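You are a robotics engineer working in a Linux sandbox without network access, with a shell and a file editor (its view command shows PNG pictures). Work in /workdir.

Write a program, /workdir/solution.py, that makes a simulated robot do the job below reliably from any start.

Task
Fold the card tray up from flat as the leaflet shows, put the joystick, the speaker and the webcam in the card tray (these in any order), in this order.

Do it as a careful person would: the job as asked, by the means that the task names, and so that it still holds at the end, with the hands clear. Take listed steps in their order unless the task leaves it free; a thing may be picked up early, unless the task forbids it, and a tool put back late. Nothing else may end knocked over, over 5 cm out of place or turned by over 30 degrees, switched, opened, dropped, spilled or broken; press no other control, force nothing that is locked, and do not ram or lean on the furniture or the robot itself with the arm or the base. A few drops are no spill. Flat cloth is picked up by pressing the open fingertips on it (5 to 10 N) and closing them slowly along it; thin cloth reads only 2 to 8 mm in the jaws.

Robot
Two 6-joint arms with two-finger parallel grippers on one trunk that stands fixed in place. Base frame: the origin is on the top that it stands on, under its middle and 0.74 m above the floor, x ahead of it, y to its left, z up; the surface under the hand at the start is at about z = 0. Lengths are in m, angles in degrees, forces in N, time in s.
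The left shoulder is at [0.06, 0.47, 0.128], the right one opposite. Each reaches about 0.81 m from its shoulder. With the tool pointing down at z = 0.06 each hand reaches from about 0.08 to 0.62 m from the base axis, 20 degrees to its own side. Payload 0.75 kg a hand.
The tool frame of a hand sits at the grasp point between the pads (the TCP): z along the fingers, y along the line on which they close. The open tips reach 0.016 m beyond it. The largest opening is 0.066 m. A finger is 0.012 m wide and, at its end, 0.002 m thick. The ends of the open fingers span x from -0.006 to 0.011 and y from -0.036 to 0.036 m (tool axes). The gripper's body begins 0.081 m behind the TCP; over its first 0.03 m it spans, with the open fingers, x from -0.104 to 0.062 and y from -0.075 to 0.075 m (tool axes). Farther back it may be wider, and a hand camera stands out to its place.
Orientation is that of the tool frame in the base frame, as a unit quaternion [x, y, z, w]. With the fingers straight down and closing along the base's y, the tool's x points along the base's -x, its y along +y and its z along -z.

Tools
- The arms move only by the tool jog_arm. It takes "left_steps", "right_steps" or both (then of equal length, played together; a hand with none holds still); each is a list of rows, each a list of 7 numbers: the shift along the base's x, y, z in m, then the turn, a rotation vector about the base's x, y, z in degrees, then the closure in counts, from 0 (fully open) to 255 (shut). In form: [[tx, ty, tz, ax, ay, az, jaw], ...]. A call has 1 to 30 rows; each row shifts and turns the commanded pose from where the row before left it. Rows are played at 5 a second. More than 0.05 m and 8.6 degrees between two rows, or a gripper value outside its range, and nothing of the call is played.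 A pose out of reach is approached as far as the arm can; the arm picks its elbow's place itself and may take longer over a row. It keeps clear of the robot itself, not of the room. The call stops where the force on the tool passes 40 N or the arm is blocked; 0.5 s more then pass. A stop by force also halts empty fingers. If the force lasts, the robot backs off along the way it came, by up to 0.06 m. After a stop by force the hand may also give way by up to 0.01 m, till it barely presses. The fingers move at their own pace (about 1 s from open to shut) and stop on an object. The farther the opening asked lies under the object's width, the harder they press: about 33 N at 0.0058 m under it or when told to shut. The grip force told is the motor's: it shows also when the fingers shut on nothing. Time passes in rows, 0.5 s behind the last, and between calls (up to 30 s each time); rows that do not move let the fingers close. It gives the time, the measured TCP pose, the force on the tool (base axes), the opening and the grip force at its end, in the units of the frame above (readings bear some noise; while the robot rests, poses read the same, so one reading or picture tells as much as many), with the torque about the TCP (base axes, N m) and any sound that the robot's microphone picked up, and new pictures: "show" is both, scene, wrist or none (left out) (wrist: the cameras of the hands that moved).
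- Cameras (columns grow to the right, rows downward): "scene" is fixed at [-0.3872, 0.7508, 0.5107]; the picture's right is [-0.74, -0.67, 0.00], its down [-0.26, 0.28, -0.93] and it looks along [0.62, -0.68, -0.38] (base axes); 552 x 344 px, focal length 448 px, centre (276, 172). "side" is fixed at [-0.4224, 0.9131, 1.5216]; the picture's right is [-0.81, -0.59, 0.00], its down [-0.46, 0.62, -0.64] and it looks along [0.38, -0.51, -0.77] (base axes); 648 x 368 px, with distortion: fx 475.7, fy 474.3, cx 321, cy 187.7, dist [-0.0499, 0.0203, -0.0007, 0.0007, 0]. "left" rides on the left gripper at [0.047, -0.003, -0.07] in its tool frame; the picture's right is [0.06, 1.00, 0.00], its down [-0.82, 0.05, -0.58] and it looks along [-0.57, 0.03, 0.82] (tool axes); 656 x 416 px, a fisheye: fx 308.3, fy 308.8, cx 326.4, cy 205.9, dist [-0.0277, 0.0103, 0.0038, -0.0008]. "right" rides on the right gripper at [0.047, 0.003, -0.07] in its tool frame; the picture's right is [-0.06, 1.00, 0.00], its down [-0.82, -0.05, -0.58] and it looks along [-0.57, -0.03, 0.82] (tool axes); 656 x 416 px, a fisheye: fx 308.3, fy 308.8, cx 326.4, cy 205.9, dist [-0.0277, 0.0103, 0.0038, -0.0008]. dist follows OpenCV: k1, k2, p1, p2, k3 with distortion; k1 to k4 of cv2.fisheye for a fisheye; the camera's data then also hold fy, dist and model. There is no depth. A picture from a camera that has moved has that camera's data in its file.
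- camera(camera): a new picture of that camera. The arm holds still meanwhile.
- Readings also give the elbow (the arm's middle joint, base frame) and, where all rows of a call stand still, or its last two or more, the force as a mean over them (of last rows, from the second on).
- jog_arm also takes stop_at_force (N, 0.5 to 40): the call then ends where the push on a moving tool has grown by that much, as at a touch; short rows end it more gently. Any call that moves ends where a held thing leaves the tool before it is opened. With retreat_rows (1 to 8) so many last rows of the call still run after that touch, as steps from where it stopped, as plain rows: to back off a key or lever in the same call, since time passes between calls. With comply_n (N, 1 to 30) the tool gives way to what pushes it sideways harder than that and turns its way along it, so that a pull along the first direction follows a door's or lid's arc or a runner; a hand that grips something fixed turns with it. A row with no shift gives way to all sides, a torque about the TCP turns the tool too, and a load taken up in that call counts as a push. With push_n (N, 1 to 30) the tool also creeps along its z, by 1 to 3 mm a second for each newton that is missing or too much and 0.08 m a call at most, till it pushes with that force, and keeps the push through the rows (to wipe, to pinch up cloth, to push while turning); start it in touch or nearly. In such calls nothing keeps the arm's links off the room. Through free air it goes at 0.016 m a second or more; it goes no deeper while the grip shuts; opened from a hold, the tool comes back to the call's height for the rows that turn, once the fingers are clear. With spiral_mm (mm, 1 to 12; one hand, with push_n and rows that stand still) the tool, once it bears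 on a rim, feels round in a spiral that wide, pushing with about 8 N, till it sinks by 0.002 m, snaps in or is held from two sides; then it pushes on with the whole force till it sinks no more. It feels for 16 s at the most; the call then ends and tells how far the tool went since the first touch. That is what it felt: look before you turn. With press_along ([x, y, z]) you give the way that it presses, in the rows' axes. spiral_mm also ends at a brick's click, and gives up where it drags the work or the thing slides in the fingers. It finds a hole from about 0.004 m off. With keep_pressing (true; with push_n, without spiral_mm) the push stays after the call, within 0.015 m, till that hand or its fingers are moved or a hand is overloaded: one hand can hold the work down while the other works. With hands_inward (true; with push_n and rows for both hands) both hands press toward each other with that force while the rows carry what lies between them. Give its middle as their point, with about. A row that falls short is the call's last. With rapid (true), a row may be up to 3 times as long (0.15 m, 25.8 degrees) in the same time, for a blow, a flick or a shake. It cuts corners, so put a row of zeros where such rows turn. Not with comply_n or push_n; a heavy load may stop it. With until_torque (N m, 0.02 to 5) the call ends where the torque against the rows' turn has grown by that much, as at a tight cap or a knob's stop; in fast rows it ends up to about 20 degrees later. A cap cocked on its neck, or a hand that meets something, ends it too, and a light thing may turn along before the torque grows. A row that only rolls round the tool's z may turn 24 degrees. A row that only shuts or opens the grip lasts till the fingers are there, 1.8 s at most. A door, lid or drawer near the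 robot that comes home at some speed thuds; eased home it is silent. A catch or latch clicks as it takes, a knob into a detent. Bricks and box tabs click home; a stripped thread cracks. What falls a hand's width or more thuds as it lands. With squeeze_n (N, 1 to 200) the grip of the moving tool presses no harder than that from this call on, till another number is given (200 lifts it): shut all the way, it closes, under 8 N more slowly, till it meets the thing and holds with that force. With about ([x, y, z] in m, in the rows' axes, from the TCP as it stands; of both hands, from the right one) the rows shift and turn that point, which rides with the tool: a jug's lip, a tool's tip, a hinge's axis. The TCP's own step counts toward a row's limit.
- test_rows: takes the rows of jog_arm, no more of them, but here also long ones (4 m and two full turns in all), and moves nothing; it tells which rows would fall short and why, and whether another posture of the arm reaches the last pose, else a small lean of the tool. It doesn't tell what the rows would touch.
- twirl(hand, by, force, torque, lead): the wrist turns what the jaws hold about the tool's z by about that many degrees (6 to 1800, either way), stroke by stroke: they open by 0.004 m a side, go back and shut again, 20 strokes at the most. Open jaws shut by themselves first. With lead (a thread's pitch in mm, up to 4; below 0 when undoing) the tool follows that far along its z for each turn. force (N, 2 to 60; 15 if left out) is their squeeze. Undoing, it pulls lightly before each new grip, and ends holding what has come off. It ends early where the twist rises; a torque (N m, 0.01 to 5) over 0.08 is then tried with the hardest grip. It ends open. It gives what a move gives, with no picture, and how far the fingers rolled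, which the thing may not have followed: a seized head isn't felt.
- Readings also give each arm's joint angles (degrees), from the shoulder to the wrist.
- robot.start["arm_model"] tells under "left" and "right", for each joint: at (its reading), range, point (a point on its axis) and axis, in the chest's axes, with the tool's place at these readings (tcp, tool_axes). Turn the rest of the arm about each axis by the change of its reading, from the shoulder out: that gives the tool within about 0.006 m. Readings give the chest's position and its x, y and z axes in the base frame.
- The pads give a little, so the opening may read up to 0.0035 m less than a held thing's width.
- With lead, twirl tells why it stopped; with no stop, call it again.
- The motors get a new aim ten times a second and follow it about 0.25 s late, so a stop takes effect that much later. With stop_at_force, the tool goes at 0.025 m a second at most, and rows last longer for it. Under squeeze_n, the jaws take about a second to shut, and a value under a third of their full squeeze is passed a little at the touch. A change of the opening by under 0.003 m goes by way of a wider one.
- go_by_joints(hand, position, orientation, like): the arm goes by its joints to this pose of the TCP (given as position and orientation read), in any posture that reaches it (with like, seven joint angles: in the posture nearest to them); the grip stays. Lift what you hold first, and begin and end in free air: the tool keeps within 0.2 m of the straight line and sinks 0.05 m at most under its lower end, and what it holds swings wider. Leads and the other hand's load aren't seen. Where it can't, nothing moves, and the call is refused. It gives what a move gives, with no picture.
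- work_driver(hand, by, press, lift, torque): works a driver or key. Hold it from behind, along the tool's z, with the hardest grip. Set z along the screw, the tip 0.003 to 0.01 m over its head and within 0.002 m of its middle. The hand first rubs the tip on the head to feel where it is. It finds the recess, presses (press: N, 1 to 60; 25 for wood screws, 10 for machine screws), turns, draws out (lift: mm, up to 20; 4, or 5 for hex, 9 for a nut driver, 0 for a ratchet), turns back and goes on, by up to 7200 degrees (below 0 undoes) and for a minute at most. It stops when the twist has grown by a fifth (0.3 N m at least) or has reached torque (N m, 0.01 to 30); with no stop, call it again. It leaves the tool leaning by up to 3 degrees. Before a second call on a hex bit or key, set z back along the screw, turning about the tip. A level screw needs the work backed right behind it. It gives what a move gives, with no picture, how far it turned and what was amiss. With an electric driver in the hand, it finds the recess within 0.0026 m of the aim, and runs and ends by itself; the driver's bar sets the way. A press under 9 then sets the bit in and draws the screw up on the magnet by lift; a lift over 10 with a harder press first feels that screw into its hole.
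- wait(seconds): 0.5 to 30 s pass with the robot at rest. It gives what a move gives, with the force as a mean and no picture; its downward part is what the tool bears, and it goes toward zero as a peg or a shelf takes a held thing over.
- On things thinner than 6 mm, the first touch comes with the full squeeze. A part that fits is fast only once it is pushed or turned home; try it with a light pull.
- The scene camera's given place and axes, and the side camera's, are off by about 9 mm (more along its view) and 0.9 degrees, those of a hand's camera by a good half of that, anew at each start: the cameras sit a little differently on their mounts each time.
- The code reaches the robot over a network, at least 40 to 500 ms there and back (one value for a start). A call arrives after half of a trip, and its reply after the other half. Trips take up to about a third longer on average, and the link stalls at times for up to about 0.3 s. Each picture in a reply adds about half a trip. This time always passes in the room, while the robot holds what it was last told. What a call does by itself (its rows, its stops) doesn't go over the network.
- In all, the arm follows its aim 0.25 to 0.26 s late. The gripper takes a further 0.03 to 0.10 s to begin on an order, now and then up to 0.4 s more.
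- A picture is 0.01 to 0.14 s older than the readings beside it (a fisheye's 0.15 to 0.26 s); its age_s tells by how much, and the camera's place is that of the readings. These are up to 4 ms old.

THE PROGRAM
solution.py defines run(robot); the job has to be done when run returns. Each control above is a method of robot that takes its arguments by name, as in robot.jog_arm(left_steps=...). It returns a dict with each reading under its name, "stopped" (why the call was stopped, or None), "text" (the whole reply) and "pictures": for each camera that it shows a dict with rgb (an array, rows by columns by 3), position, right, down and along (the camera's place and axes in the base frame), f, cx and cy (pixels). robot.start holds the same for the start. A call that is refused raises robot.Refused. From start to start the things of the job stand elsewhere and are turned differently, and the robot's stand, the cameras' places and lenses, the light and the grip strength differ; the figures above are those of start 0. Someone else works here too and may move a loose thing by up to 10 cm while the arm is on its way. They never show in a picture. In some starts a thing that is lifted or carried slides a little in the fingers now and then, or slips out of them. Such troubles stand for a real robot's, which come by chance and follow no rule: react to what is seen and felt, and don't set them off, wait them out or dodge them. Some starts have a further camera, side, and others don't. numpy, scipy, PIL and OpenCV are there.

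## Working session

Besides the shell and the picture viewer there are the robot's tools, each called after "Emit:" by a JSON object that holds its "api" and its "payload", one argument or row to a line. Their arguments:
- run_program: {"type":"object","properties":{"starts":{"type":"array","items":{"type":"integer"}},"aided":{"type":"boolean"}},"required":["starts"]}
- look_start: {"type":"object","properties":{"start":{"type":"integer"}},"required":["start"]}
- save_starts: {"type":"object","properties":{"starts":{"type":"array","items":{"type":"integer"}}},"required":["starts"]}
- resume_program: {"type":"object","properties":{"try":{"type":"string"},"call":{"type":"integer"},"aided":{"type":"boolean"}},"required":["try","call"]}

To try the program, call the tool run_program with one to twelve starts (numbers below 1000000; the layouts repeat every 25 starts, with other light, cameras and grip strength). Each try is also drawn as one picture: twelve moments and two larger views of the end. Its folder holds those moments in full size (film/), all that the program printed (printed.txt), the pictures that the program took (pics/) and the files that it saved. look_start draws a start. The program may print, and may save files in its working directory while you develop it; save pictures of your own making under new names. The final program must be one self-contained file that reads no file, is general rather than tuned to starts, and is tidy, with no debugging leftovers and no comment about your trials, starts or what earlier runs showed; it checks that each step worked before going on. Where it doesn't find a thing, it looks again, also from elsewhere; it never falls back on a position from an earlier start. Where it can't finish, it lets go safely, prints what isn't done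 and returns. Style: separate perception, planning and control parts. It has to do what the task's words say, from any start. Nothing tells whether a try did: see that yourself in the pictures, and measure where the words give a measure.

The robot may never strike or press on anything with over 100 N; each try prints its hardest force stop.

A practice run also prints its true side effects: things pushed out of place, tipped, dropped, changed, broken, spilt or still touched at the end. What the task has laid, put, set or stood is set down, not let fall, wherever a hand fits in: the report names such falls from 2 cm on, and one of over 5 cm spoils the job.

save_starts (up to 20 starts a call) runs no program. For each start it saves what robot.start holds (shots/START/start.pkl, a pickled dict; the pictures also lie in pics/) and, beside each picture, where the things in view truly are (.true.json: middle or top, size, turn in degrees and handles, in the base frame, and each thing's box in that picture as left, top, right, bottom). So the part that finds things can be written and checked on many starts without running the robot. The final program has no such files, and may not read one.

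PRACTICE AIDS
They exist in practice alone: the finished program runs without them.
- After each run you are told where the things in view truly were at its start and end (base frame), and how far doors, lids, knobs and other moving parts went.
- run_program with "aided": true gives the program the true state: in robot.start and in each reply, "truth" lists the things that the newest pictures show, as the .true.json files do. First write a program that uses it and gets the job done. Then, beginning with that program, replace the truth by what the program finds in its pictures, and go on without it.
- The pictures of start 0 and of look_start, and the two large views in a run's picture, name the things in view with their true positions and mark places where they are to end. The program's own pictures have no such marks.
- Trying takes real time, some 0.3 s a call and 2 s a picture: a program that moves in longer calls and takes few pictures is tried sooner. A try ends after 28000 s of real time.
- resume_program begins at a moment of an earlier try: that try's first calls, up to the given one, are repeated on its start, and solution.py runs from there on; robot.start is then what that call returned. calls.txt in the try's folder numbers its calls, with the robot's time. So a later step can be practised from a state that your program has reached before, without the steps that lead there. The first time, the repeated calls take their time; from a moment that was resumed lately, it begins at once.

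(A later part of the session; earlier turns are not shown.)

```bash
cd /workdir; for s in 12 0 7 22; do echo == $s; cat runs/036_start$s/log.txt | sed 's/ call [0-9]*//; s/-> \[[^]]*\]/>/' | tr -d '\n' | sed -E 's/ ([0-9]+ [a-z_]+ )/\n\1/g; s/ +/ /g; s/(tuck|lower|clamp|open|unclamp|end)([ 0-9.]+tab)/\n\1\2/g' | cut -c1-200; done
```

```text
== 12
 > (182 60 1 y3 t0)
28 raise_wall back 0 v13 > (181 61 1 y3 t0)
46 raise_wall back 1 v17 > (181 62 1 y1 t0) b~1178 fold_wall back 0 v21 > (180 62 1 y1 t0) b~84107 slide [225. 60. 0.] v24 > (208 60 1 y-2 t0) b~83118 slide [225. 60. 0.] v26 > (210 60 1 y-2 t0) b~831
tuck 88.6 83.8 3.8 tab u -50.81 z 51.40 w 27.3 g 0 F [ -3. -16. 22.] finger [-31.9 53.5] ears 92
113 walls 84 82 >> stopped in row 2 (right hand): the force on the tool passed its limit at 40 N (the readingtuck_flap right: stopped in row 2 (right hand): the force on the tool passed its limit at 4
tuck 88.6 95.3 51.2 tab u -30.66 z 8.44 w 28.4 g 0 F [ -3. -12. 1.] finger [-23.6 20.6] ears 90
89 walls 88 86
lower 89.1 100.8 59.9 tab u -20.26 z 2.35 w 19.8 g 0 F [ -3. -12. 1.] finger [-18.3 11.4] ears 90
90 walls 88 86
clamp 89.7 75.1 105.2 tab u -4.29 z 1.48 w 5.7 g 16 F [1. 8. 1.] finger [-5.3 13. ] ears 90
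90 walls 88 85
clamp200 89.7 75.3 105.1 tab u -4.21 z 1.47 w 5.5 g 27 F [0. 6. 0.] finger [-5.2 13. ] ears 90
90 walls 88 85
open 89.5 79.3 99.7 tab u -5.44 z 1.18 w 22.4 g 0 F [ 3. 11. -0.] finger [-12.6 10.6] ears 90
90 walls 88 85
clamp 6 0 89.6 81.0 99.6 tab u -4.14 z 1.02 w 5.4 g 27 F [ -3. -13. 4.] finger [-5.1 9.5] ears 90
90 walls 88 85
open 89.4 81.2 97.8 tab u -5.47 z 1.03 w 22.3 g 0 F [ -3. -14. 0.] finger [-11.1 4.2] ears 90
90 walls 88 85
clamp 5 4 90.5 81.2 99.4 tab u -4.15 z 0.94 w 5.7 g 27 F [1. 4. 4.] finger [-5.2 4.7] ears 90
90 walls 88 85
open 89.4 81.3 97.7 tab u -5.47 z 1.03 w 22.5 g 0 F [ -4. -17. 0.] finger [-10.7 4. ] ears 90
90 walls 88 85
clamp 5 8 90.5 79.7 100.8 tab u -4.21 z 1.06 w 6.4 g 27 F [ 4. 20. 0.] finger [-5. 5.6] ears 90
90 walls 88 85
unclamp 89.5 80.0 99.0 tab u -5.45 z 1.12 w 40.2 g 0 F [ 4. 14. -2.] finger [-24.4 9.4] ears 90
90 walls 88 85 > (196 146 1 y2 t0) f=88 b~85 lf=83 lb=82 rf=90 rb=90 ro=90 rt=80 ri=99 > (196 146 1 y2 t0) f=88 b~85 lf=83 lb=82 rf=90 rb=90 ro=90 rt=80 ri=99
end 89.5 80.1 98.9 tab u -5.45 z 1.11 w 66.1 g 0 F [-0. -6. -3.] finger [ 73.4 150.5] ears 90
90 walls 88 85 > (196 146 1 y2 t0) f=88 b~85 lf=83 lb=82 rf=90 rb=90 ro=90 rt=80 ri=99line 1379, in run line 1441, in run line 1191, in fold <run_path>.Failure: could not raise the flap (left) [] (196
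== 0
 > (133 41 1 y-4 t0)
25 raise_wall back 0 v13 > (136 42 1 y-7 t0) b~1354 fold_wall back 0 v17 > (136 43 1 y-7 t0) b~86 lb=-7 rb=-782 slide [210. 140. 0.] v20 > (202 121 1 y-8 t0) b=85 lb=-7 rb=-794 slide [210. 140. 0.] v2
tuck 88.0 86.2 61.8 tab u -29.54 z 8.80 w 28.1 g 0 F [ -3. -11. 1.] finger [-25.3 20.6] ears 89
89 walls 85 85
lower 89.2 97.3 63.8 tab u -19.99 z 2.49 w 20.1 g 0 F [ -2. -12. 2.] finger [-20. 10.7] ears 90
90 walls 86 86
clamp 90.0 73.6 106.7 tab u -4.26 z 1.58 w 5.3 g 19 F [1. 4. 0.] finger [-6.1 12.3] ears 90
90 walls 86 86
clamp200 90.0 73.6 106.8 tab u -4.18 z 1.58 w 5.1 g 32 F [ 2. 10. 2.] finger [-6.1 12.4] ears 90
90 walls 86 86
open 89.5 73.3 105.3 tab u -5.65 z 1.66 w 22.0 g 0 F [ 4. 10. -1.] finger [-15. 8.8] ears 90
90 walls 86 86
clamp 6 0 90.0 74.6 105.8 tab u -4.20 z 1.50 w 4.9 g 33 F [ -3. -14. 5.] finger [-6.3 8.6] ears 90
90 walls 86 86
open 89.5 75.3 103.7 tab u -5.37 z 1.50 w 22.3 g 0 F [ -3. -14. 0.] finger [-14. 3.9] ears 90
90 walls 86 86
clamp 5 4 90.5 75.1 105.4 tab u -4.13 z 1.42 w 5.6 g 33 F [3. 8. 8.] finger [-6.3 4.1] ears 90
90 walls 86 86
open 89.5 75.4 103.5 tab u -5.45 z 1.49 w 22.3 g 0 F [ -4. -14. 1.] finger [-14.2 4.3] ears 90
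90 walls 86 86
clamp 5 8 90.5 74.4 106.0 tab u -4.20 z 1.48 w 6.0 g 33 F [ 4. 17. -0.] finger [-6.3 4.9] ears 90
90 walls 86 86
unclamp 89.5 73.3 105.3 tab u -5.65 z 1.66 w 39.9 g 0 F [ 3. 14. -2.] finger [-25.7 7.9] ears 90
90 walls 86 86 > (197 149 1 y-2 t0) f=86 b~86 lf=84 lb=81 rf=84 rb=84 ro=52 rt=50 ri=62 > (197 149 1 y-2 t0) f=86 b~86 lf=84 lb=81 rf=84 rb=84 ro=52 rt=50 ri=62
end 51.9 50.3 62.0 tab u -17.66 z 55.16 w 65.8 g 0 F [ -4. -10. -2.] finger [ 71.8 147.8] ears 84
84 walls 86 86 > (197 149 1 y-2 t0) f=86 b~86 lf=84 lb=81 rf=84 rb=84 ro=52 rt=50 ri=62
tuck 24.1 76.0 92.8 tab u -4.22 z 13.95 w 28.8 g 0 F [-2. -9. 2.] finger [-26. 21.4] ears 100
99 walls 86 84
lower 29.6 80.6 99.3 tab u -2.10 z 4.99 w 19.4 g 0 F [ -2. -13. -1.] finger [-20.2 11.2] ears 93
93 walls 86 84
clamp 26.8 77.3 102.4 tab u -1.70 z 5.30 w 0.7 g 34 F [ 3. 16. 1.] finger [-5.9 9.8] ears 92
92 walls 86 84
clamp200 26.5 77.1 102.7 tab u -1.63 z 5.24 w 0.7 g 33 F [ 3. 14. -0.] finger [-5.6 9.9] ears 92
92 walls 86 84
open 18.8 80.9 102.5 tab u -0.28 z 2.59 w 21.7 g 0 F [ 3. 14. -0.] finger [-16.1 9.6] ears 83
84 walls 86 84
clamp 6 0 36.6 81.9 99.4 tab u -1.99 z 3.73 w 0.5 g 34 F [ -3. -12. 3.] finger [-6.1 8.9] ears 92
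92 walls 85 85
open 10.7 81.2 102.2 tab u -0.04 z 2.61 w 21.9 g 0 F [ -2. -10. 1.] finger [-16.6 6.3] ears 83
84 walls 85 86
clamp 5 4 21.4 79.7 98.0 tab u -2.03 z 6.96 w 1.1 g 32 F [2. 8. 4.] finger [-6.4 4.7] ears 93
93 walls 87 86open -0.1 52.3 114.8 tab u 3.60 z 15.04 w 21.3 g 0 F [-1. -8. 2.] finger [-19.8 9.1] ears 87
87 walls 86 85
clamp 5 8 15.0 50.6 64.7 tab u 16.59 z 53.32 w 1.7 g 33 F [ 2. 11. 0.] finger [-6.5 9.3] ears 92
93 walls 87 85
unclamp 7.5 42.1 56.0 tab u 36.80 z 56.10 w 39.8 g 0 F [ 4. 15. -2.] finger [-26.1 9.3] ears 83
84 walls 87 85 > (197 148 1 y-2 t0) f=87 b~85 lf=84 lb=81 rf=83 rb=84 ro=15 rt=41 ri=55 > (197 148 1 y-2 t0) f=87 b~85 lf=84 lb=81 rf=83 rb=84 ro=15 rt=41 ri=55
end 14.8 41.4 55.0 tab u 30.82 z 60.83 w 65.7 g 0 F [2. 8. 1.] finger [ 69.7 151.2] ears 83
84 walls 87 85 > (197 148 1 y-2 t0) f=87 b~85 lf=84 lb=81 rf=83 rb=84 ro=15 rt=41 ri=55
tuck 13.2 41.6 64.5 tab u 25.17 z 56.64 w 27.9 g 0 F [ -1. -12. 0.] finger [-25.9 20.8] ears 85
86 walls 90 85
lower 13.6 41.8 63.6 tab u 25.27 z 57.10 w 20.2 g 0 F [ -1. -13. 0.] finger [-19.8 9.9] ears 86
87 walls 91 85
clamp 14.3 41.8 63.6 tab u 24.58 z 57.41 w 0.9 g 34 F [ 3. 14. -0.] finger [-5. 9.] ears 91
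91 walls 90 85
clamp200 14.3 41.8 63.6 tab u 24.58 z 57.41 w 0.9 g 34 F [ 3. 13. 1.] finger [-4.8 9.1] ears 91
91 walls 90 85
open 7.7 42.4 58.4 tab u 34.45 z 55.59 w 21.7 g 0 F [ 4. 14. -3.] finger [-13.2 5.9] ears 83
84 walls 89 85
clamp 6 0 14.2 42.5 58.5 tab u 27.87 z 59.07 w 0.9 g 33 F [ -2. -12. 0.] finger [-5.1 6. ] ears 91
91 walls 89 84
open 13.6 41.4 55.7 tab u 31.53 z 59.97 w 21.9 g 0 F [ -2. -14. 0.] finger [-14.3 4.7] ears 83
84 walls 89 84
clamp 5 4 14.2 41.4 55.7 tab u 30.90 z 60.30 w 1.1 g 33 F [3. 6. 3.] finger [-5.6 4.7] ears 92
92 walls 89 84
open 14.2 41.4 55.7 tab u 30.90 z 60.30 w 22.1 g 0 F [ -5. -16. -0.] finger [-14.7 5.2] ears 83
84 walls 89 84
clamp 5 8 14.2 41.4 55.7 tab u 30.90 z 60.30 w 2.1 g 33 F [ 4. 17. -1.] finger [-5.4 6.4] ears 91
92 walls 89 84
unclamp 11.7 39.1 51.5 tab u 38.80 z 60.21 w 39.7 g 0 F [ 3. 15. -1.] finger [-25.6 9.8] ears 83
84 walls 89 84 > (196 148 1 y-2 t0) f=89 b~84 lf=84 lb=81 rf=83 rb=84 ro=14 rt=39 ri=51 > (196 148 1 y-2 t0) f=89 b~84 lf=84 lb=81 rf=83 rb=84 ro=14 rt=39 ri=51
end 14.1 38.7 50.6 tab u 37.34 z 62.03 w 66.2 g 0 F [-2. -8. -2.] finger [ 69.6 149.7] ears 83
84 walls 89 84 > (196 148 1 y-2 t0) f=89 b~84 lf=84 lb=81 rf=83 rb=84 ro=14 rt=39 ri=51
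tuck 11.1 45.9 64.7 tab u 23.68 z 54.05 w 28.2 g 0 F [ -2. -12. -0.] finger [-25.6 21.2] ears 85
84 walls 88 84
lower 13.5 45.9 64.3 tab u 21.70 z 55.18 w 20.2 g 0 F [ -3. -13. 0.] finger [-20.8 9.9] ears 88
87 walls 88 85
clamp 13.9 45.9 64.2 tab u 21.39 z 55.38 w 0.6 g 34 F [ 3. 14. 0.] finger [-6. 9.1] ears 92
92 walls 87 85
clamp200 13.9 45.9 64.2 tab u 21.39 z 55.38 w 0.6 g 33 F [ 2. 13. -0.] finger [-5.8 9.1] ears 92
92 walls 87 85
open 10.0 45.1 60.2 tab u 28.62 z 55.60 w 21.8 g 0 F [ 2. 9. -1.] finger [-16.8 9. ] ears 83
84 walls 87 85
clamp 6 0 13.9 45.1 60.2 tab u 24.82 z 57.42 w 0.9 g 34 F [-2. -9. 2.] finger [-7. 8.7] ears 93
92 walls 87 85
open 12.2 44.0 58.2 tab u 28.87 z 57.73 w 21.8 g 0 F [ -2. -14. -0.] finger [-15.1 4.8] ears 83
84 walls 87 86
clamp 5 4 13.8 44.0 58.2 tab u 27.27 z 58.52 w 0.5 g 33 F [3. 8. 5.] finger [-6.1 4.1] ears 92
92 walls 89 86
open 13.8 44.0 58.2 tab u 27.27 z 58.52 w 21.8 g 0 F [ -3. -16. -0.] finger [-14.7 4.6] ears 83
84 walls 89 86
clamp 5 8 13.8 44.0 58.2 tab u 27.27 z 58.52 w 2.0 g 33 F [ 4. 16. -1.] finger [-6.4 7.6] ears 92
92 walls 88 86
unclamp 10.7 40.7 53.6 tab u 36.75 z 58.92 w 39.7 g 0 F [ 3. 15. -1.] finger [-27.4 10.4] ears 83
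84 walls 88 86 > (196 148 1 y-2 t0) f=88 b~86 lf=84 lb=81 rf=83 rb=84 ro=14 rt=40 ri=53 > (196 148 1 y-2 t0) f=88 b~86 lf=84 lb=81 rf=83 rb=84 ro=14 rt=40 ri=53
end 13.7 39.9 52.7 tab u 35.05 z 61.14 w 66.2 g 0 F [ -3. -10. -3.] finger [ 69.4 150.6] ears 83
84 walls 88 86 > (196 148 1 y-2 t0) f=88 b~86 lf=84 lb=81 rf=83 rb=84 ro=14 rt=40 ri=53
tuck 3.8 43.4 64.4 tab u 32.54 z 51.38 w 27.9 g 0 F [ -1. -13. 2.] finger [-26.2 23.2] ears 81
86 walls 91 86
lower 11.7 43.4 64.4 tab u 25.27 z 55.37 w 19.9 g 0 F [ -1. -12. 2.] finger [-20.3 12.2] ears 83
88 walls 90 86
clamp 13.5 43.5 64.4 tab u 23.47 z 56.10 w 0.7 g 33 F [ 3. 14. 0.] finger [-5.9 11.4] ears 83
92 walls 89 86
clamp200 13.5 43.5 64.4 tab u 23.47 z 56.10 w 0.6 g 33 F [2. 7. 1.] finger [-5.7 11.6] ears 83
92 walls 89 86
open 9.1 43.2 58.9 tab u 32.04 z 56.08 w 21.7 g 0 F [ 3. 13. 0.] finger [-15.6 8.1] ears 83
84 walls 89 86
clamp 6 0 13.5 43.2 58.8 tab u 27.78 z 58.41 w 1.0 g 33 F [-1. -9. 3.] finger [-6.6 8.4] ears 91
92 walls 88 85
open 13.5 42.5 57.1 tab u 29.64 z 59.19 w 21.8 g 0 F [ -3. -14. 0.] finger [-15.2 5.1] ears 83
84 walls 88 86
clamp 5 4 13.5 42.5 57.1 tab u 29.64 z 59.19 w 0.9 g 33 F [2. 4. 3.] finger [-6.8 5.1] ears 93
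93 walls 89 86
open 13.5 42.5 57.1 tab u 29.64 z 59.19 w 21.7 g 0 F [ -3. -16. -0.] finger [-15.7 5.4] ears 83
84 walls 89 86
clamp 5 8 13.5 42.5 57.1 tab u 29.64 z 59.19 w 1.7 g 33 F [ 4. 16. -0.] finger [-5.1 7.2] ears 91
91 walls 89 86
unclamp 11.8 40.5 53.4 tab u 35.96 z 59.69 w 39.9 g 0 F [ 4. 14. -2.] finger [-28.2 10.5] ears 83
84 walls 89 86 > (195 149 1 y-2 t0) f=89 b~86 lf=84 lb=81 rf=83 rb=84 ro=13 rt=40 ri=53 > (195 149 1 y-2 t0) f=89 b~86 lf=84 lb=81 rf=83 rb=84 ro=13 rt=40 ri=53
end 13.4 40.2 53.0 tab u 34.87 z 60.83 w 65.6 g 0 F [-3. -9. -2.] finger [ 68.6 150.9] ears 83
84 walls 89 86 > (195 149 1 y-2 t0) f=89 b~86 lf=84 lb=81 rf=83 rb=84 ro=13 rt=40 ri=53
tuck 12.9 42.1 64.5 tab u 25.07 z 56.33 w 28.3 g 1 F [ -4. -13. 2.] finger [-28.7 21.1] ears 88
84 walls 88 90
lower 13.3 42.1 64.5 tab u 24.68 z 56.50 w 20.2 g 0 F [ -5. -11. 5.] finger [-24.3 16.3] ears 91
88 walls 88 92
clamp 13.3 42.1 64.5 tab u 24.68 z 56.50 w 1.1 g 20 F [-2. 3. -0.] finger [-8. 15.4] ears 94
90 walls 88 91
clamp200 13.3 42.1 64.5 tab u 24.68 z 56.50 w 0.7 g 33 F [-0. 9. 2.] finger [-7.7 15.6] ears 94
90 walls 88 91
open 1.0 42.1 64.4 tab u 36.07 z 49.99 w 21.8 g 0 F [ 0. 12. 4.] finger [-20.1 14.5] ears 86
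83 walls 88 91
clamp 6 0 13.3 42.1 64.4 tab u 24.75 z 56.54 w 0.9 g 33 F [ -5. -15. 6.] finger [-9. 13.9] ears 95
92 walls 88 91
open 12.9 42.0 61.8 tab u 27.12 z 57.41 w 21.9 g 0 F [ -3. -14. 0.] finger [-16.2 4.5] ears 83
84 walls 88 87
clamp 5 4 13.2 42.0 61.8 tab u 26.82 z 57.55 w 0.8 g 33 F [1. 1. 4.] finger [-7.1 5.6] ears 93
93 walls 88 87
open 13.2 42.0 61.8 tab u 26.82 z 57.55 w 21.6 g 0 F [ -4. -16. -1.] finger [-16.1 5.6] ears 83
84 walls 88 87
clamp 5 8 13.2 42.0 61.8 tab u 26.82 z 57.55 w 1.6 g 32 F [ 3. 14. 1.] finger [-6.9 7.4] ears 92
93 walls 88 87
unclamp 10.8 41.4 55.8 tab u 34.30 z 58.33 w 39.3 g 0 F [ 3. 16. -2.] finger [-29.7 10.2] ears 83
84 walls 88 87 > (195 149 1 y-2 t0) f=88 b~87 lf=84 lb=81 rf=83 rb=84 ro=13 rt=41 ri=55 > (195 149 1 y-2 t0) f=88 b~87 lf=84 lb=81 rf=83 rb=84 ro=13 rt=41 ri=55
end 13.2 40.9 54.6 tab u 33.22 z 60.16 w 65.7 g 0 F [ -4. -10. -3.] finger [ 67.3 151. ] ears 83
84 walls 88 87 > (195 149 1 y-2 t0) f=88 b~87 lf=84 lb=81 rf=83 rb=84 ro=13 rt=41 ri=55
tuck 13.1 42.0 64.4 tab u 25.03 z 56.49 w 28.5 g 0 F [ -2. -10. 0.] finger [-27.8 20.3] ears 75
73 walls 88 87
lower 13.1 42.0 64.4 tab u 25.03 z 56.49 w 19.7 g 0 F [ -2. -13. 1.] finger [-20.5 10.3] ears 74
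72 walls 88 87
clamp 13.1 42.0 64.4 tab u 25.03 z 56.49 w 0.0 g 0 F [ 3. 15. -2.] finger [-6.2 10.5] ears 74
72 walls 88 87
clamp200 13.1 42.0 64.4 tab u 25.03 z 56.49 w 0.0 g 0 F [ 3. 15. -2.] finger [-6. 10.7] ears 74
72 walls 88 87
open 9.7 43.4 62.9 tab u 28.27 z 55.01 w 21.9 g 0 F [ 2. 12. -1.] finger [-16.8 8.7] ears 68
65 walls 88 87
clamp 6 0 12.1 43.4 62.9 tab u 25.98 z 56.15 w 0.0 g 26 F [ -3. -10. 0.] finger [-6. 6.4] ears 68
68 walls 87 87
open 12.0 43.1 59.5 tab u 28.83 z 57.45 w 21.7 g 0 F [ -2. -15. 0.] finger [-14.9 5.8] ears 68
66 walls 87 86
clamp 5 4 12.0 43.1 59.5 tab u 28.83 z 57.45 w 0.2 g 26 F [-1. -9. 1.] finger [-4.1 4.7] ears 68
68 walls 87 86
open 12.0 43.1 59.5 tab u 28.83 z 57.45 w 22.0 g 0 F [ -3. -16. 0.] finger [-16. 6.7] ears 68
68 walls 87 86
clamp 5 8 12.0 43.1 59.5 tab u 28.83 z 57.45 w 0.1 g 26 F [ 4. 18. -1.] finger [-3.8 6.6] ears 68
68 walls 87 86
unclamp 10.1 42.0 55.4 tab u 34.81 z 57.89 w 40.0 g 0 F [ 2. 12. -1.] finger [-28. 12.2] ears 64
65 walls 86 86 > (195 150 1 y-2 t0) f=86 b~86 lf=84 lb=81 rf=66 rb=68 ro=13 rt=41 ri=54 > (195 150 1 y-2 t0) f=86 b~86 lf=84 lb=81 rf=66 rb=68 ro=13 rt=41 ri=54
end 13.0 41.1 54.4 tab u 33.41 z 60.06 w 66.0 g 0 F [ -3. -10. -2.] finger [ 67.2 150.3] ears 66
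68 walls 86 86 > (195 150 1 y-2 t0) f=86 b~86 lf=84 lb=81 rf=66 rb=68 ro=13 rt=41 ri=54
tuck 13.0 44.8 64.6 tab u 22.80 z 55.30 w 28.4 g 1 F [ -2. -12. 5.] finger [-28.8 27.1] ears 86
87 walls 86 84
lower 13.0 44.8 64.6 tab u 22.80 z 55.30 w 20.3 g 0 F [-2. -9. 8.] finger [-28. 24.7] ears 93
94 walls 86 85
clamp 13.0 44.8 64.6 tab u 22.80 z 55.30 w 0.2 g 33 F [ 3. 15. 4.] finger [-13.9 21.9] ears 99
99 walls 88 87
clamp200 13.0 44.8 64.6 tab u 22.80 z 55.30 w 0.2 g 33 F [ 2. 12. 4.] finger [-13.7 22. ] ears 99
99 walls 88 86
open 12.9 44.8 64.2 tab u 23.18 z 55.43 w 22.3 g 0 F [0. 7. 0.] finger [-19.2 16.4] ears 85
84 walls 87 87
clamp 6 0 13.0 44.8 64.1 tab u 23.15 z 55.52 w 0.7 g 33 F [ -4. -12. 5.] finger [-10.5 13.1] ears 96
96 walls 88 89
open 12.1 44.8 62.0 tab u 25.52 z 56.02 w 21.6 g 0 F [ -2. -15. 0.] finger [-16.4 6.5] ears 83
84 walls 88 87
clamp 5 4 13.0 44.8 62.0 tab u 24.65 z 56.41 w 0.7 g 34 F [ 4. 12. 6.] finger [-8.7 5.8] ears 95
95 walls 89 87
open 13.0 44.6 61.1 tab u 25.45 z 56.85 w 22.1 g 0 F [ -2. -16. -1.] finger [-16.4 6.6] ears 83
84 walls 89 87
clamp 5 8 13.0 44.6 61.1 tab u 25.45 z 56.85 w 1.9 g 33 F [ 2. 11. -1.] finger [-7.2 8.1] ears 93
93 walls 89 87
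unclamp 10.3 42.4 55.8 tab u 33.95 z 57.83 w 40.3 g 0 F [ 3. 15. -1.] finger [-29.3 11. ] ears 83
84 walls 89 87 > (195 150 1 y-3 t0) f=89 b~87 lf=84 lb=81 rf=83 rb=84 ro=13 rt=42 ri=55 > (195 150 1 y-3 t0) f=89 b~87 lf=84 lb=81 rf=83 rb=84 ro=13 rt=42 ri=55
end 12.9 42.2 55.4 tab u 31.81 z 59.47 w 65.7 g 0 F [ -4. -11. -4.] finger [ 66.4 151.2] ears 83
84 walls 89 87 > (195 150 1 y-3 t0) f=89 b~87 lf=84 lb=81 rf=83 rb=84 ro=13 rt=42 ri=55
tuck 12.9 42.7 63.9 tab u 25.03 z 56.35 w 28.3 g 0 F [ -3. -16. 8.] finger [-29.2 34.8] ears 88
88 walls 91 87
lower 13.4 42.7 63.9 tab u 24.54 z 56.57 w 20.1 g 0 F [-1. -8. 10.] finger [-28.1 28. ] ears 91
< truncated lines 229-9999 >
....4] ears 95
94 walls 89 84
open 10.7 46.8 65.7 tab u 22.66 z 53.08 w 21.5 g 0 F [ -3. -11. 4.] finger [-16. 3.8] ears 91
89 walls 89 84
clamp 5 8 12.4 46.8 65.7 tab u 21.09 z 53.73 w 1.2 g 33 F [ 3. 11. -1.] finger [-4.7 3.7] ears 92
92 walls 90 84
unclamp 4.1 41.5 59.5 tab u 37.72 z 53.22 w 40.2 g 0 F [ 2. 10. -1.] finger [-28.1 6.2] ears 91
89 walls 89 84 > (222 87 1 y3 t0) f=89 b~84 lf=79 lb=76 rf=91 rb=89 ro=12 rt=41 ri=59 > (222 87 1 y3 t0) f=89 b~84 lf=79 lb=76 rf=91 rb=89 ro=12 rt=41 ri=59
end 12.3 41.4 59.3 tab u 30.09 z 58.16 w 66.0 g 0 F [ 5. 10. 1.] finger [ 69.6 146. ] ears 91
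89 walls 89 84 > (222 87 1 y3 t0) f=89 b~84 lf=79 lb=76 rf=91 rb=89 ro=12 rt=41 ri=59
tuck 5.6 45.4 68.7 tab u 26.15 z 50.15 w 28.1 g 0 F [ -2. -10. 1.] finger [-26.5 16.2] ears 65
89 walls 89 84
lower 7.8 45.8 68.4 tab u 24.14 z 51.10 w 20.0 g 0 F [-3. -9. 2.] finger [-21. 6.4] ears 65
89 walls 88 84
clamp 12.4 45.8 68.1 tab u 20.22 z 53.02 w 0.2 g 0 F [ 2. 10. -1.] finger [-6.7 4.3] ears 70
90 walls 87 84
clamp200 12.4 45.8 68.1 tab u 20.22 z 53.02 w 0.2 g 0 F [ 2. 10. -2.] finger [-6.5 4.5] ears 70
89 walls 87 84
open 0.0 44.9 65.0 tab u 34.10 z 48.64 w 21.6 g 0 F [-2. -1. 6.] finger [-18.2 4.8] ears 60
89 walls 87 84
clamp 6 0 11.5 44.9 65.0 tab u 23.86 z 54.47 w 0.0 g 26 F [ -2. -10. 4.] finger [-5.4 3.4] ears 68
89 walls 87 84
open 4.0 44.7 64.7 tab u 31.06 z 51.05 w 22.2 g 0 F [-3. -9. 2.] finger [-18.1 3.6] ears 62
89 walls 87 84
clamp 5 4 12.4 44.7 64.7 tab u 23.38 z 55.05 w 0.1 g 26 F [1. 4. 7.] finger [-8.5 3.6] ears 72
93 walls 87 84
open 11.5 44.7 64.7 tab u 24.23 z 54.68 w 21.9 g 0 F [ -3. -10. 3.] finger [-17.9 3.7] ears 65
89 walls 86 84
clamp 5 8 12.4 44.7 64.7 tab u 23.38 z 55.05 w 0.0 g 26 F [ 3. 10. -0.] finger [-4. 3.8] ears 72
91 walls 86 84
unclamp 3.1 40.5 58.1 tab u 40.62 z 52.94 w 39.9 g 0 F [ 2. 11. -3.] finger [-27.6 6.4] ears 54
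89 walls 86 84 > (222 82 1 y2 t0) f=86 b~84 lf=79 lb=76 rf=72 rb=89 ro=12 rt=40 ri=58 > (222 82 1 y2 t0) f=86 b~84 lf=79 lb=76 rf=72 rb=89 ro=12 rt=40 ri=58
end 12.3 40.5 57.9 tab u 31.91 z 58.82 w 65.9 g 0 F [ 4. 10. 1.] finger [ 69.7 146.5] ears 72
89 walls 86 84 > (222 82 1 y2 t0) f=86 b~84 lf=79 lb=76 rf=72 rb=89 ro=12 rt=40 ri=58
tuck 17.7 76.4 99.8 tab u -1.67 z 8.31 w 27.6 g 0 F [-2. -9. 0.] finger [-25.9 16.6] ears 92
91 walls 82 80
lower 13.2 78.0 105.3 tab u 0.11 z 2.70 w 19.4 g 0 F [-2. -9. 2.] finger [-20.1 7.3] ears 92
90 walls 82 80
clamp 3.1 70.2 96.8 tab u 1.49 z 15.94 w 1.0 g 33 F [2. 9. 0.] finger [-6.7 6.4] ears 91
90 walls 82 80
clamp200 2.1 70.1 96.8 tab u 1.78 z 15.99 w 1.0 g 33 F [ 3. 9. -1.] finger [-6.4 6.5] ears 91
90 walls 82 80
open 0.1 46.2 122.8 tab u 3.60 z 13.19 w 21.0 g 0 F [-2. 2. 4.] finger [-21.3 4.7] ears 91
90 walls 82 80
clamp 6 0 6.9 62.6 104.3 tab u 1.08 z 15.91 w 0.8 g 33 F [ -2. -11. 6.] finger [-5.1 3.6] ears 93
90 walls 82 80open -0.1 53.7 109.6 tab u 4.31 z 18.15 w 21.3 g 0 F [-1. -4. 2.] finger [-21.5 4.9] ears 92
90 walls 82 80
clamp 5 4 12.5 50.6 70.3 tab u 15.35 z 49.53 w 0.9 g 33 F [ 3. 5. 10.] finger [-8.3 3.4] ears 97
94 walls 82 80
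open 10.6 46.2 66.4 tab u 22.72 z 52.97 w 21.5 g 0 F [ -4. -12. 6.] finger [-14.2 3.4] ears 92
90 walls 82 80
clamp 5 8 12.4 46.2 66.3 tab u 21.13 z 53.71 w 0.7 g 33 F [ 2. 10. 1.] finger [-3.7 3.9] ears 93
93 walls 83 80
unclamp 0.7 41.9 61.6 tab u 38.73 z 50.46 w 39.7 g 0 F [ 3. 9. -1.] finger [-27.9 5.4] ears 92
90 walls 83 80 > (221 74 1 y2 t0) f=83 b~80 lf=79 lb=76 rf=92 rb=90 ro=12 rt=42 ri=61 > (221 74 1 y2 t0) f=83 b~80 lf=79 lb=76 rf=92 rb=90 ro=12 rt=42 ri=61
end 12.3 41.8 61.4 tab u 28.17 z 57.33 w 65.7 g 0 F [ 4. 10. 2.] finger [ 69.5 145. ] ears 92
90 walls 83 80 > (221 74 1 y2 t0) f=83 b~80 lf=79 lb=76 rf=92 rb=90 ro=12 rt=42 ri=61
tuck 7.5 38.1 69.4 tab u 29.76 z 53.19 w 28.8 g 0 F [-2. -8. 2.] finger [-25.3 15.6] ears 92
90 walls 88 80
lower 9.9 39.9 69.1 tab u 26.33 z 53.90 w 19.4 g 0 F [-1. -9. 1.] finger [-20.1 5. ] ears 92
90 walls 88 80
clamp 12.3 39.9 69.1 tab u 24.08 z 54.96 w 1.1 g 20 F [3. 9. 1.] finger [-5.1 3.7] ears 91
90 walls 88 80
clamp200 12.3 39.9 69.1 tab u 24.08 z 54.96 w 0.7 g 33 F [1. 7. 0.] finger [-4.5 3.8] ears 90
90 walls 88 80
open 0.0 39.9 67.6 tab u 36.25 z 48.97 w 21.8 g 0 F [ 2. 5. 11.] finger [-18.7 4.4] ears 90
90 walls 88 80
clamp 6 0 11.4 39.9 67.6 tab u 26.01 z 55.19 w 0.8 g 33 F [ -1. -10. 7.] finger [-5. 3.5] ears 90
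90 walls 88 80
open 2.2 39.9 67.6 tab u 34.37 z 50.33 w 22.0 g 1 F [-1. -6. 4.] finger [-19.3 3.2] ears 90
90 walls 88 80
clamp 5 4 12.3 39.9 67.6 tab u 25.15 z 55.59 w 1.0 g 33 F [2. 2. 9.] finger [-7.9 3.4] ears 93
90 walls 88 80
open 12.3 39.9 67.6 tab u 25.15 z 55.59 w 22.0 g 0 F [ -2. -10. 5.] finger [-17.5 3.6] ears 92
90 walls 88 80
clamp 5 8 12.3 39.9 67.6 tab u 25.15 z 55.59 w 0.9 g 33 F [ 2. 10. 2.] finger [-4.9 3.9] ears 90
89 walls 88 80
unclamp 0.3 38.8 59.4 tab u 43.54 z 50.84 w 40.2 g 0 F [ 3. 10. -1.] finger [-27.3 5.1] ears 90
84 walls 88 80 > (221 71 1 y2 t0) f=88 b~80 lf=79 lb=76 rf=90 rb=84 ro=12 rt=39 ri=59 > (221 71 1 y2 t0) f=88 b~80 lf=79 lb=76 rf=90 rb=84 ro=12 rt=39 ri=59
end 12.2 38.7 59.2 tab u 32.52 z 58.82 w 65.7 g 0 F [3. 9. 2.] finger [ 70.7 145.6] ears 90
84 walls 88 80 > (221 71 1 y2 t0) f=88 b~80 lf=79 lb=76 rf=90 rb=84 ro=12 rt=39 ri=59
tuck 5.3 42.0 69.7 tab u 28.37 z 50.77 w 27.9 g 0 F [-2. -9. 0.] finger [-25.1 14.7] ears 64
90 walls 89 80
lower 7.4 42.4 69.4 tab u 26.42 z 51.76 w 19.9 g 0 F [-2. -9. 0.] finger [-19.9 4.9] ears 64
90 walls 88 80
clamp 11.5 42.4 69.4 tab u 22.70 z 53.52 w 0.2 g 0 F [ 3. 11. -2.] finger [-5.9 3.6] ears 68
90 walls 87 80
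clamp200 12.1 42.4 69.4 tab u 22.15 z 53.75 w 0.2 g 0 F [ 2. 10. -0.] finger [-5.7 3.7] ears 69
90 walls 87 80
open 0.0 42.3 67.8 tab u 34.09 z 48.43 w 21.9 g 0 F [-1. -0. 8.] finger [-18.4 4.5] ears 60
90 walls 87 80
clamp 6 0 11.9 42.3 67.8 tab u 23.52 z 54.43 w 0.0 g 26 F [ -2. -11. 8.] finger [-3.8 3.4] ears 68
88 walls 87 80
open 3.2 42.2 67.2 tab u 31.91 z 50.47 w 22.2 g 0 F [-1. -6. 3.] finger [-20.4 3.4] ears 64
88 walls 87 80
clamp 5 4 12.3 42.2 67.2 tab u 23.65 z 54.90 w 0.1 g 26 F [1. 4. 9.] finger [-9.8 3.2] ears 73
94 walls 87 80
open 10.9 42.2 67.0 tab u 25.10 z 54.39 w 21.9 g 0 F [-2. -9. 6.] finger [-16.8 3.6] ears 64
90 walls 87 80
clamp 5 8 12.3 42.2 67.0 tab u 23.79 z 54.98 w 0.0 g 26 F [ 2. 11. 0.] finger [-5.6 3.7] ears 73
93 walls 87 80
unclamp 0.0 39.4 59.4 tab u 43.28 z 50.58 w 39.8 g 0 F [ 2. 9. -1.] finger [-26.8 5. ] ears 54
90 walls 87 80 > (221 65 1 y1 t0) f=86 b~80 lf=79 lb=76 rf=73 rb=90 ro=12 rt=39 ri=59 > (221 65 1 y1 t0) f=86 b~80 lf=79 lb=76 rf=73 rb=90 ro=12 rt=39 ri=59
end 12.2 39.4 59.3 tab u 31.85 z 58.63 w 66.0 g 0 F [ 3. 10. 1.] finger [ 71.3 143.8] ears 73
90 walls 86 80 > (221 65 1 y1 t0) f=86 b~80 lf=79 lb=76 rf=73 rb=90 ro=12 rt=39 ri=59
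tuck 4.0 43.9 70.0 tab u 27.76 z 49.40 w 28.4 g 0 F [-2. -9. 1.] finger [-24.7 15.4] ears 64
90 walls 90 80
lower 6.0 43.9 68.9 tab u 26.84 z 50.78 w 20.2 g 0 F [-2. -9. 1.] finger [-18.5 5.2] ears 63
90 walls 88 80
clamp 12.0 43.9 67.8 tab u 22.21 z 53.83 w 0.9 g 0 F [ 2. 11. -2.] finger [-5.7 3.7] ears 68
90 walls 87 80
clamp200 12.0 43.9 67.7 tab u 22.28 z 53.87 w 0.9 g 0 F [ 3. 10. -3.] finger [-5.3 3.7] ears 68
90 walls 87 80
open 0.0 43.5 66.0 tab u 34.49 z 48.67 w 22.0 g 0 F [ 0. 4. 11.] finger [-17.3 4.6] ears 60
90 walls 87 80
clamp 6 0 12.3 43.5 66.0 tab u 23.49 z 54.91 w 0.1 g 26 F [ -2. -13. 8.] finger [-3.1 3.4] ears 69
88 walls 87 80
open 3.5 43.4 65.5 tab u 31.96 z 50.87 w 22.1 g 0 F [-1. -5. 4.] finger [-18.8 3.2] ears 63
88 walls 87 80
clamp 5 4 12.3 43.4 65.5 tab u 23.92 z 55.17 w 0.0 g 25 F [0. 2. 8.] finger [-9.4 3.4] ears 73
94 walls 87 80
open 11.6 43.4 65.5 tab u 24.58 z 54.87 w 22.0 g 0 F [-3. -9. 6.] finger [-17. 3.4] ears 65
90 walls 87 80
clamp 5 8 12.3 43.4 65.5 tab u 23.92 z 55.17 w 0.2 g 26 F [ 1. 10. 2.] finger [-5.8 3.5] ears 73
93 walls 86 80
unclamp 0.0 39.4 59.1 tab u 43.53 z 50.61 w 40.0 g 1 F [ 3. 10. -2.] finger [-24.8 5. ] ears 54
90 walls 86 80 > (221 59 1 y1 t0) f=86 b~80 lf=79 lb=76 rf=73 rb=90 ro=12 rt=39 ri=59 > (221 59 1 y1 t0) f~86 b~80 lf=79 lb=76 rf=73 rb=90 ro=12 rt=39 ri=59
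end 12.2 39.4 59.0 tab u 32.08 z 58.71 w 66.2 g 0 F [4. 9. 1.] finger [ 72.8 143.9] ears 73
90 walls 86 80 > (221 59 1 y1 t0) f~86 b~80 lf=79 lb=76 rf=73 rb=90 ro=12 rt=39 ri=59
tuck 6.6 38.4 69.4 tab u 30.33 z 52.63 w 28.1 g 0 F [-2. -8. -0.] finger [-23.7 15.2] ears 64
90 walls 89 80
lower 9.8 38.4 68.6 tab u 27.98 z 54.55 w 19.6 g 0 F [-2. -8. 1.] finger [-18.9 4.9] ears 64
90 walls 87 80
clamp 12.3 38.4 68.6 tab u 25.60 z 55.71 w 0.0 g 0 F [ 2. 9. -3.] finger [-5.5 3.5] ears 70
90 walls 87 80
clamp200 12.3 38.4 68.5 tab u 25.68 z 55.75 w 0.0 g 0 F [ 2. 10. -2.] finger [-4.4 3.8] ears 69
90 walls 87 80
open 0.0 38.5 68.2 tab u 36.96 z 49.08 w 21.8 g 0 F [ 1. 4. 10.] finger [-16.5 4.4] ears 60
90 walls 87 80
clamp 6 0 12.0 38.5 68.2 tab u 26.10 z 55.70 w 0.0 g 26 F [ -4. -13. 8.] finger [-2.5 3.3] ears 69
88 walls 87 80
open 2.6 38.6 68.2 tab u 34.64 z 50.68 w 22.0 g 1 F [-2. -6. 4.] finger [-18.5 3.3] ears 63
88 walls 87 80
clamp 5 4 12.3 38.6 68.1 tab u 25.81 z 55.85 w 0.0 g 26 F [ 2. 5. 10.] finger [-7.7 3.3] ears 73
93 walls 87 80
open 11.4 38.6 68.1 tab u 26.67 z 55.43 w 21.9 g 0 F [-3. -9. 6.] finger [-15.9 3.5] ears 65
90 walls 86 80
clamp 5 8 12.3 38.6 68.1 tab u 25.81 z 55.85 w 0.0 g 25 F [1. 9. 0.] finger [-5.1 3.6] ears 73
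93 walls 86 80unclamp -0.0 38.2 60.1 tab u 43.75 z 50.56 w 40.3 g 0 F [3. 9. 0.] finger [-24.8 4.9] ears 54
90 walls 86 80 > (219 54 1 y0 t0) f=86 b~80 lf=79 lb=76 rf=73 rb=90 ro=12 rt=38 ri=60 > (219 54 1 y0 t0) f~86 b~80 lf=79 lb=76 rf=73 rb=90 ro=12 rt=38 ri=60
end 12.2 38.3 59.7 tab u 32.46 z 58.77 w 66.0 g 0 F [5. 8. 1.] finger [ 71.9 143.9] ears 73
90 walls 86 80 > (219 54 1 y0 t0) f~86 b~80 lf=79 lb=76 rf=73 rb=90 ro=12 rt=38 ri=60
tuck 0.2 40.9 70.1 tab u 33.30 z 48.20 w 28.4 g 0 F [-0. -8. 3.] finger [-23.8 18.2] ears 67
90 walls 92 80
lower 6.5 40.9 68.7 tab u 28.93 z 52.09 w 19.3 g 0 F [-2. -8. 1.] finger [-16.7 4.8] ears 63
90 walls 88 80
clamp 11.9 40.9 68.5 tab u 24.11 z 54.67 w 0.0 g 0 F [ 3. 9. -2.] finger [-2. 3.6] ears 67
88 walls 87 80
clamp200 11.9 40.9 68.3 tab u 24.25 z 54.75 w 0.0 g 0 F [ 2. 10. 1.] finger [-1.8 3.7] ears 67
88 walls 87 80open -0.0 40.7 66.7 tab u 36.29 z 49.05 w 22.4 g 1 F [ 0. 3. 12.] finger [-14.4 4.3] ears 58
88 walls 87 80
clamp 6 0 0.0 40.7 66.7 tab u 36.29 z 49.05 w 0.3 g 24 F [ -3. -13. 11.] finger [-0.3 3.3] ears 66
85 walls 87 80
open 1.5 40.7 66.7 tab u 35.01 z 49.98 w 22.1 g 0 F [ 0. -4. 5.] finger [-18.6 3.4] ears 63
85 walls 87 80
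clamp 5 4 12.3 40.7 66.7 tab u 25.17 z 55.67 w 0.0 g 24 F [-0. -0. 5.] finger [-7.8 3.4] ears 73
93 walls 87 80
== 7
 > (152 112 1 y-9 t0)
25 slide [150. 110. 0.] v13 > (144 112 1 y-8 t0)
34 raise_wall back 0 v15 > (143 111 1 y-9 t0) b=1463 fold_wall back 0 v19 > (143 112 1 y-9 t0) b=8490 slide [185. 160. 2.] v22 > (170 153 1 y-8 t0) b=84102 slide [185. 160. 2.] v24 > (175 159 1 y-8 t0
tuck 87.9 86.7 59.3 tab u -30.89 z 9.76 w 28.2 g 0 F [ -2. -11. 0.] finger [-23.2 23.1] ears 89
89 walls 86 86
lower 89.1 99.8 62.4 tab u -19.10 z 2.02 w 17.5 g 1 F [ -2. -11. 1.] finger [-16.7 13.8] ears 90
90 walls 86 86
clamp 89.9 74.0 106.4 tab u -4.19 z 1.55 w 5.4 g 19 F [ 2. 12. 1.] finger [-5.3 15. ] ears 90
90 walls 86 86
clamp200 89.7 74.1 106.3 tab u -4.19 z 1.56 w 5.3 g 33 F [ 1. 12. 1.] finger [-5.3 15. ] ears 90
90 walls 86 86
open 89.6 73.3 105.4 tab u -5.57 z 1.65 w 22.3 g 0 F [1. 9. 1.] finger [-13.6 13. ] ears 90
90 walls 86 86
clamp 6 0 90.0 75.2 105.2 tab u -4.21 z 1.45 w 4.8 g 34 F [ -3. -15. 6.] finger [-5.2 13. ] ears 90
90 walls 86 86
open 89.5 75.8 103.2 tab u -5.38 z 1.46 w 22.2 g 0 F [ -2. -15. 0.] finger [-11.9 5.5] ears 90
90 walls 86 86
clamp 5 4 90.5 75.6 104.9 tab u -4.14 z 1.38 w 5.3 g 33 F [ 0. -2. 3.] finger [-5.2 6. ] ears 90
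90 walls 86 86
open 89.5 75.9 103.1 tab u -5.38 z 1.45 w 22.4 g 0 F [ -4. -16. 0.] finger [-12.6 5.6] ears 90
90 walls 86 86
clamp 5 8 90.5 74.5 105.9 tab u -4.20 z 1.47 w 6.1 g 33 F [ 3. 18. 0.] finger [-5.3 6.9] ears 90
90 walls 86 85
unclamp 89.5 75.4 103.6 tab u -5.37 z 1.49 w 40.1 g 0 F [ 2. 14. -2.] finger [-24.1 10.7] ears 90
90 walls 86 85 > (154 146 1 y-1 t0) f=86 b~85 lf=81 lb=80 rf=90 rb=90 ro=90 rt=75 ri=104 > (154 146 1 y-1 t0) f~86 b=85 lf=81 lb=80 rf=90 rb=90 ro=90 rt=75 ri=104
end 89.5 75.4 103.5 tab u -5.45 z 1.49 w 66.0 g 0 F [ -3. -10. -3.] finger [ 73.3 150.2] ears 90
90 walls 86 85 > (154 146 1 y-1 t0) f~86 b=85 lf=81 lb=80 rf=90 rb=90 ro=90 rt=75 ri=104line 1379, in run line 1441, in run line 1191, in fold <run_path>.Failure: could not raise the flap (left) [] (1
== 22
 > (149 66 1 y0 t0)
29 slide [135. 70. 0.] v13 > (138 71 1 y0 t0)
39 raise_wall back 0 v15 > (137 71 1 y-2 t0)
72 raise_wall back 1 v19 > (136 72 1 y-4 t0) b=9105 raise_wall back 2 v23 > (137 73 1 y-6 t0) b=20138 fold_wall back 0 v27 > (136 74 1 y-6 t0) b=85168 slide [185. 160. 2.] v30 > (172 141 1 y-5 t0) b=8
tuck 91.8 58.8 28.5 tab u -52.96 z 50.68 w 28.7 g 1 F [ -2. -15. 24.] finger [-30.3 51.7] ears 98
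103 walls 80 80 >> stopped in row 2 (right hand): the force on the tool passed its limit at 42 N (the readingtuck_flap right: stopped in row 2 (right hand): the force on the tool passed its limit at 4
tuck 87.8 84.9 60.8 tab u -31.06 z 10.11 w 28.8 g 1 F [ -2. -11. 1.] finger [-24.4 22. ] ears 89
89 walls 86 86
lower 89.0 99.4 61.7 tab u -19.97 z 2.39 w 19.9 g 0 F [ -2. -12. 1.] finger [-18.2 12. ] ears 90
90 walls 86 86
clamp 89.7 75.2 105.2 tab u -4.21 z 1.47 w 5.3 g 19 F [ 1. 12. 2.] finger [-5.4 13.7] ears 90
90 walls 86 86
clamp200 89.7 75.2 105.2 tab u -4.21 z 1.47 w 5.3 g 19 F [ 1. 11. -0.] finger [-5.4 13.7] ears 90
90 walls 86 86
open 89.5 76.9 102.1 tab u -5.40 z 1.37 w 21.2 g 0 F [1. 8. 0.] finger [-13.6 11.5] ears 90
90 walls 86 86
clamp 6 0 89.7 77.9 102.6 tab u -4.18 z 1.26 w 5.3 g 26 F [ -3. -15. 7.] finger [-5.6 11.5] ears 90
90 walls 86 86
open 89.5 78.1 100.9 tab u -5.42 z 1.27 w 22.6 g 0 F [ 0. -10. 0.] finger [-12.9 4.1] ears 90
90 walls 86 86
clamp 5 4 90.5 78.3 102.2 tab u -4.19 z 1.17 w 5.5 g 25 F [ -1. -10. 0.] finger [-5.4 4.1] ears 90
90 walls 86 86
open 89.5 78.4 100.6 tab u -5.43 z 1.25 w 21.5 g 0 F [ -2. -15. 1.] finger [-11.2 3.7] ears 90
90 walls 86 86
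clamp 5 8 90.5 77.8 102.7 tab u -4.18 z 1.21 w 6.4 g 26 F [ 4. 18. -0.] finger [-5.4 5.3] ears 90
90 walls 86 86
unclamp 89.5 77.9 101.1 tab u -5.42 z 1.29 w 40.1 g 0 F [ 3. 15. -2.] finger [-24.3 8.6] ears 90
90 walls 86 86 > (155 153 1 y-1 t0) f=86 b~86 lf=83 lb=83 rf=90 rb=90 ro=90 rt=78 ri=101 > (155 153 1 y-1 t0) f=86 b~86 lf=83 lb=83 rf=90 rb=90 ro=90 rt=78 ri=101
end 89.5 77.9 101.1 tab u -5.42 z 1.29 w 66.1 g 0 F [ -2. -10. -3.] finger [ 72.1 149. ] ears 90
90 walls 86 86 > (155 153 1 y-1 t0) f=86 b~86 lf=83 lb=83 rf=90 rb=90 ro=90 rt=78 ri=101line 1379, in run line 1441, in run line 1191, in fold <run_path>.Failure: could not raise the flap (left) [] (1
```

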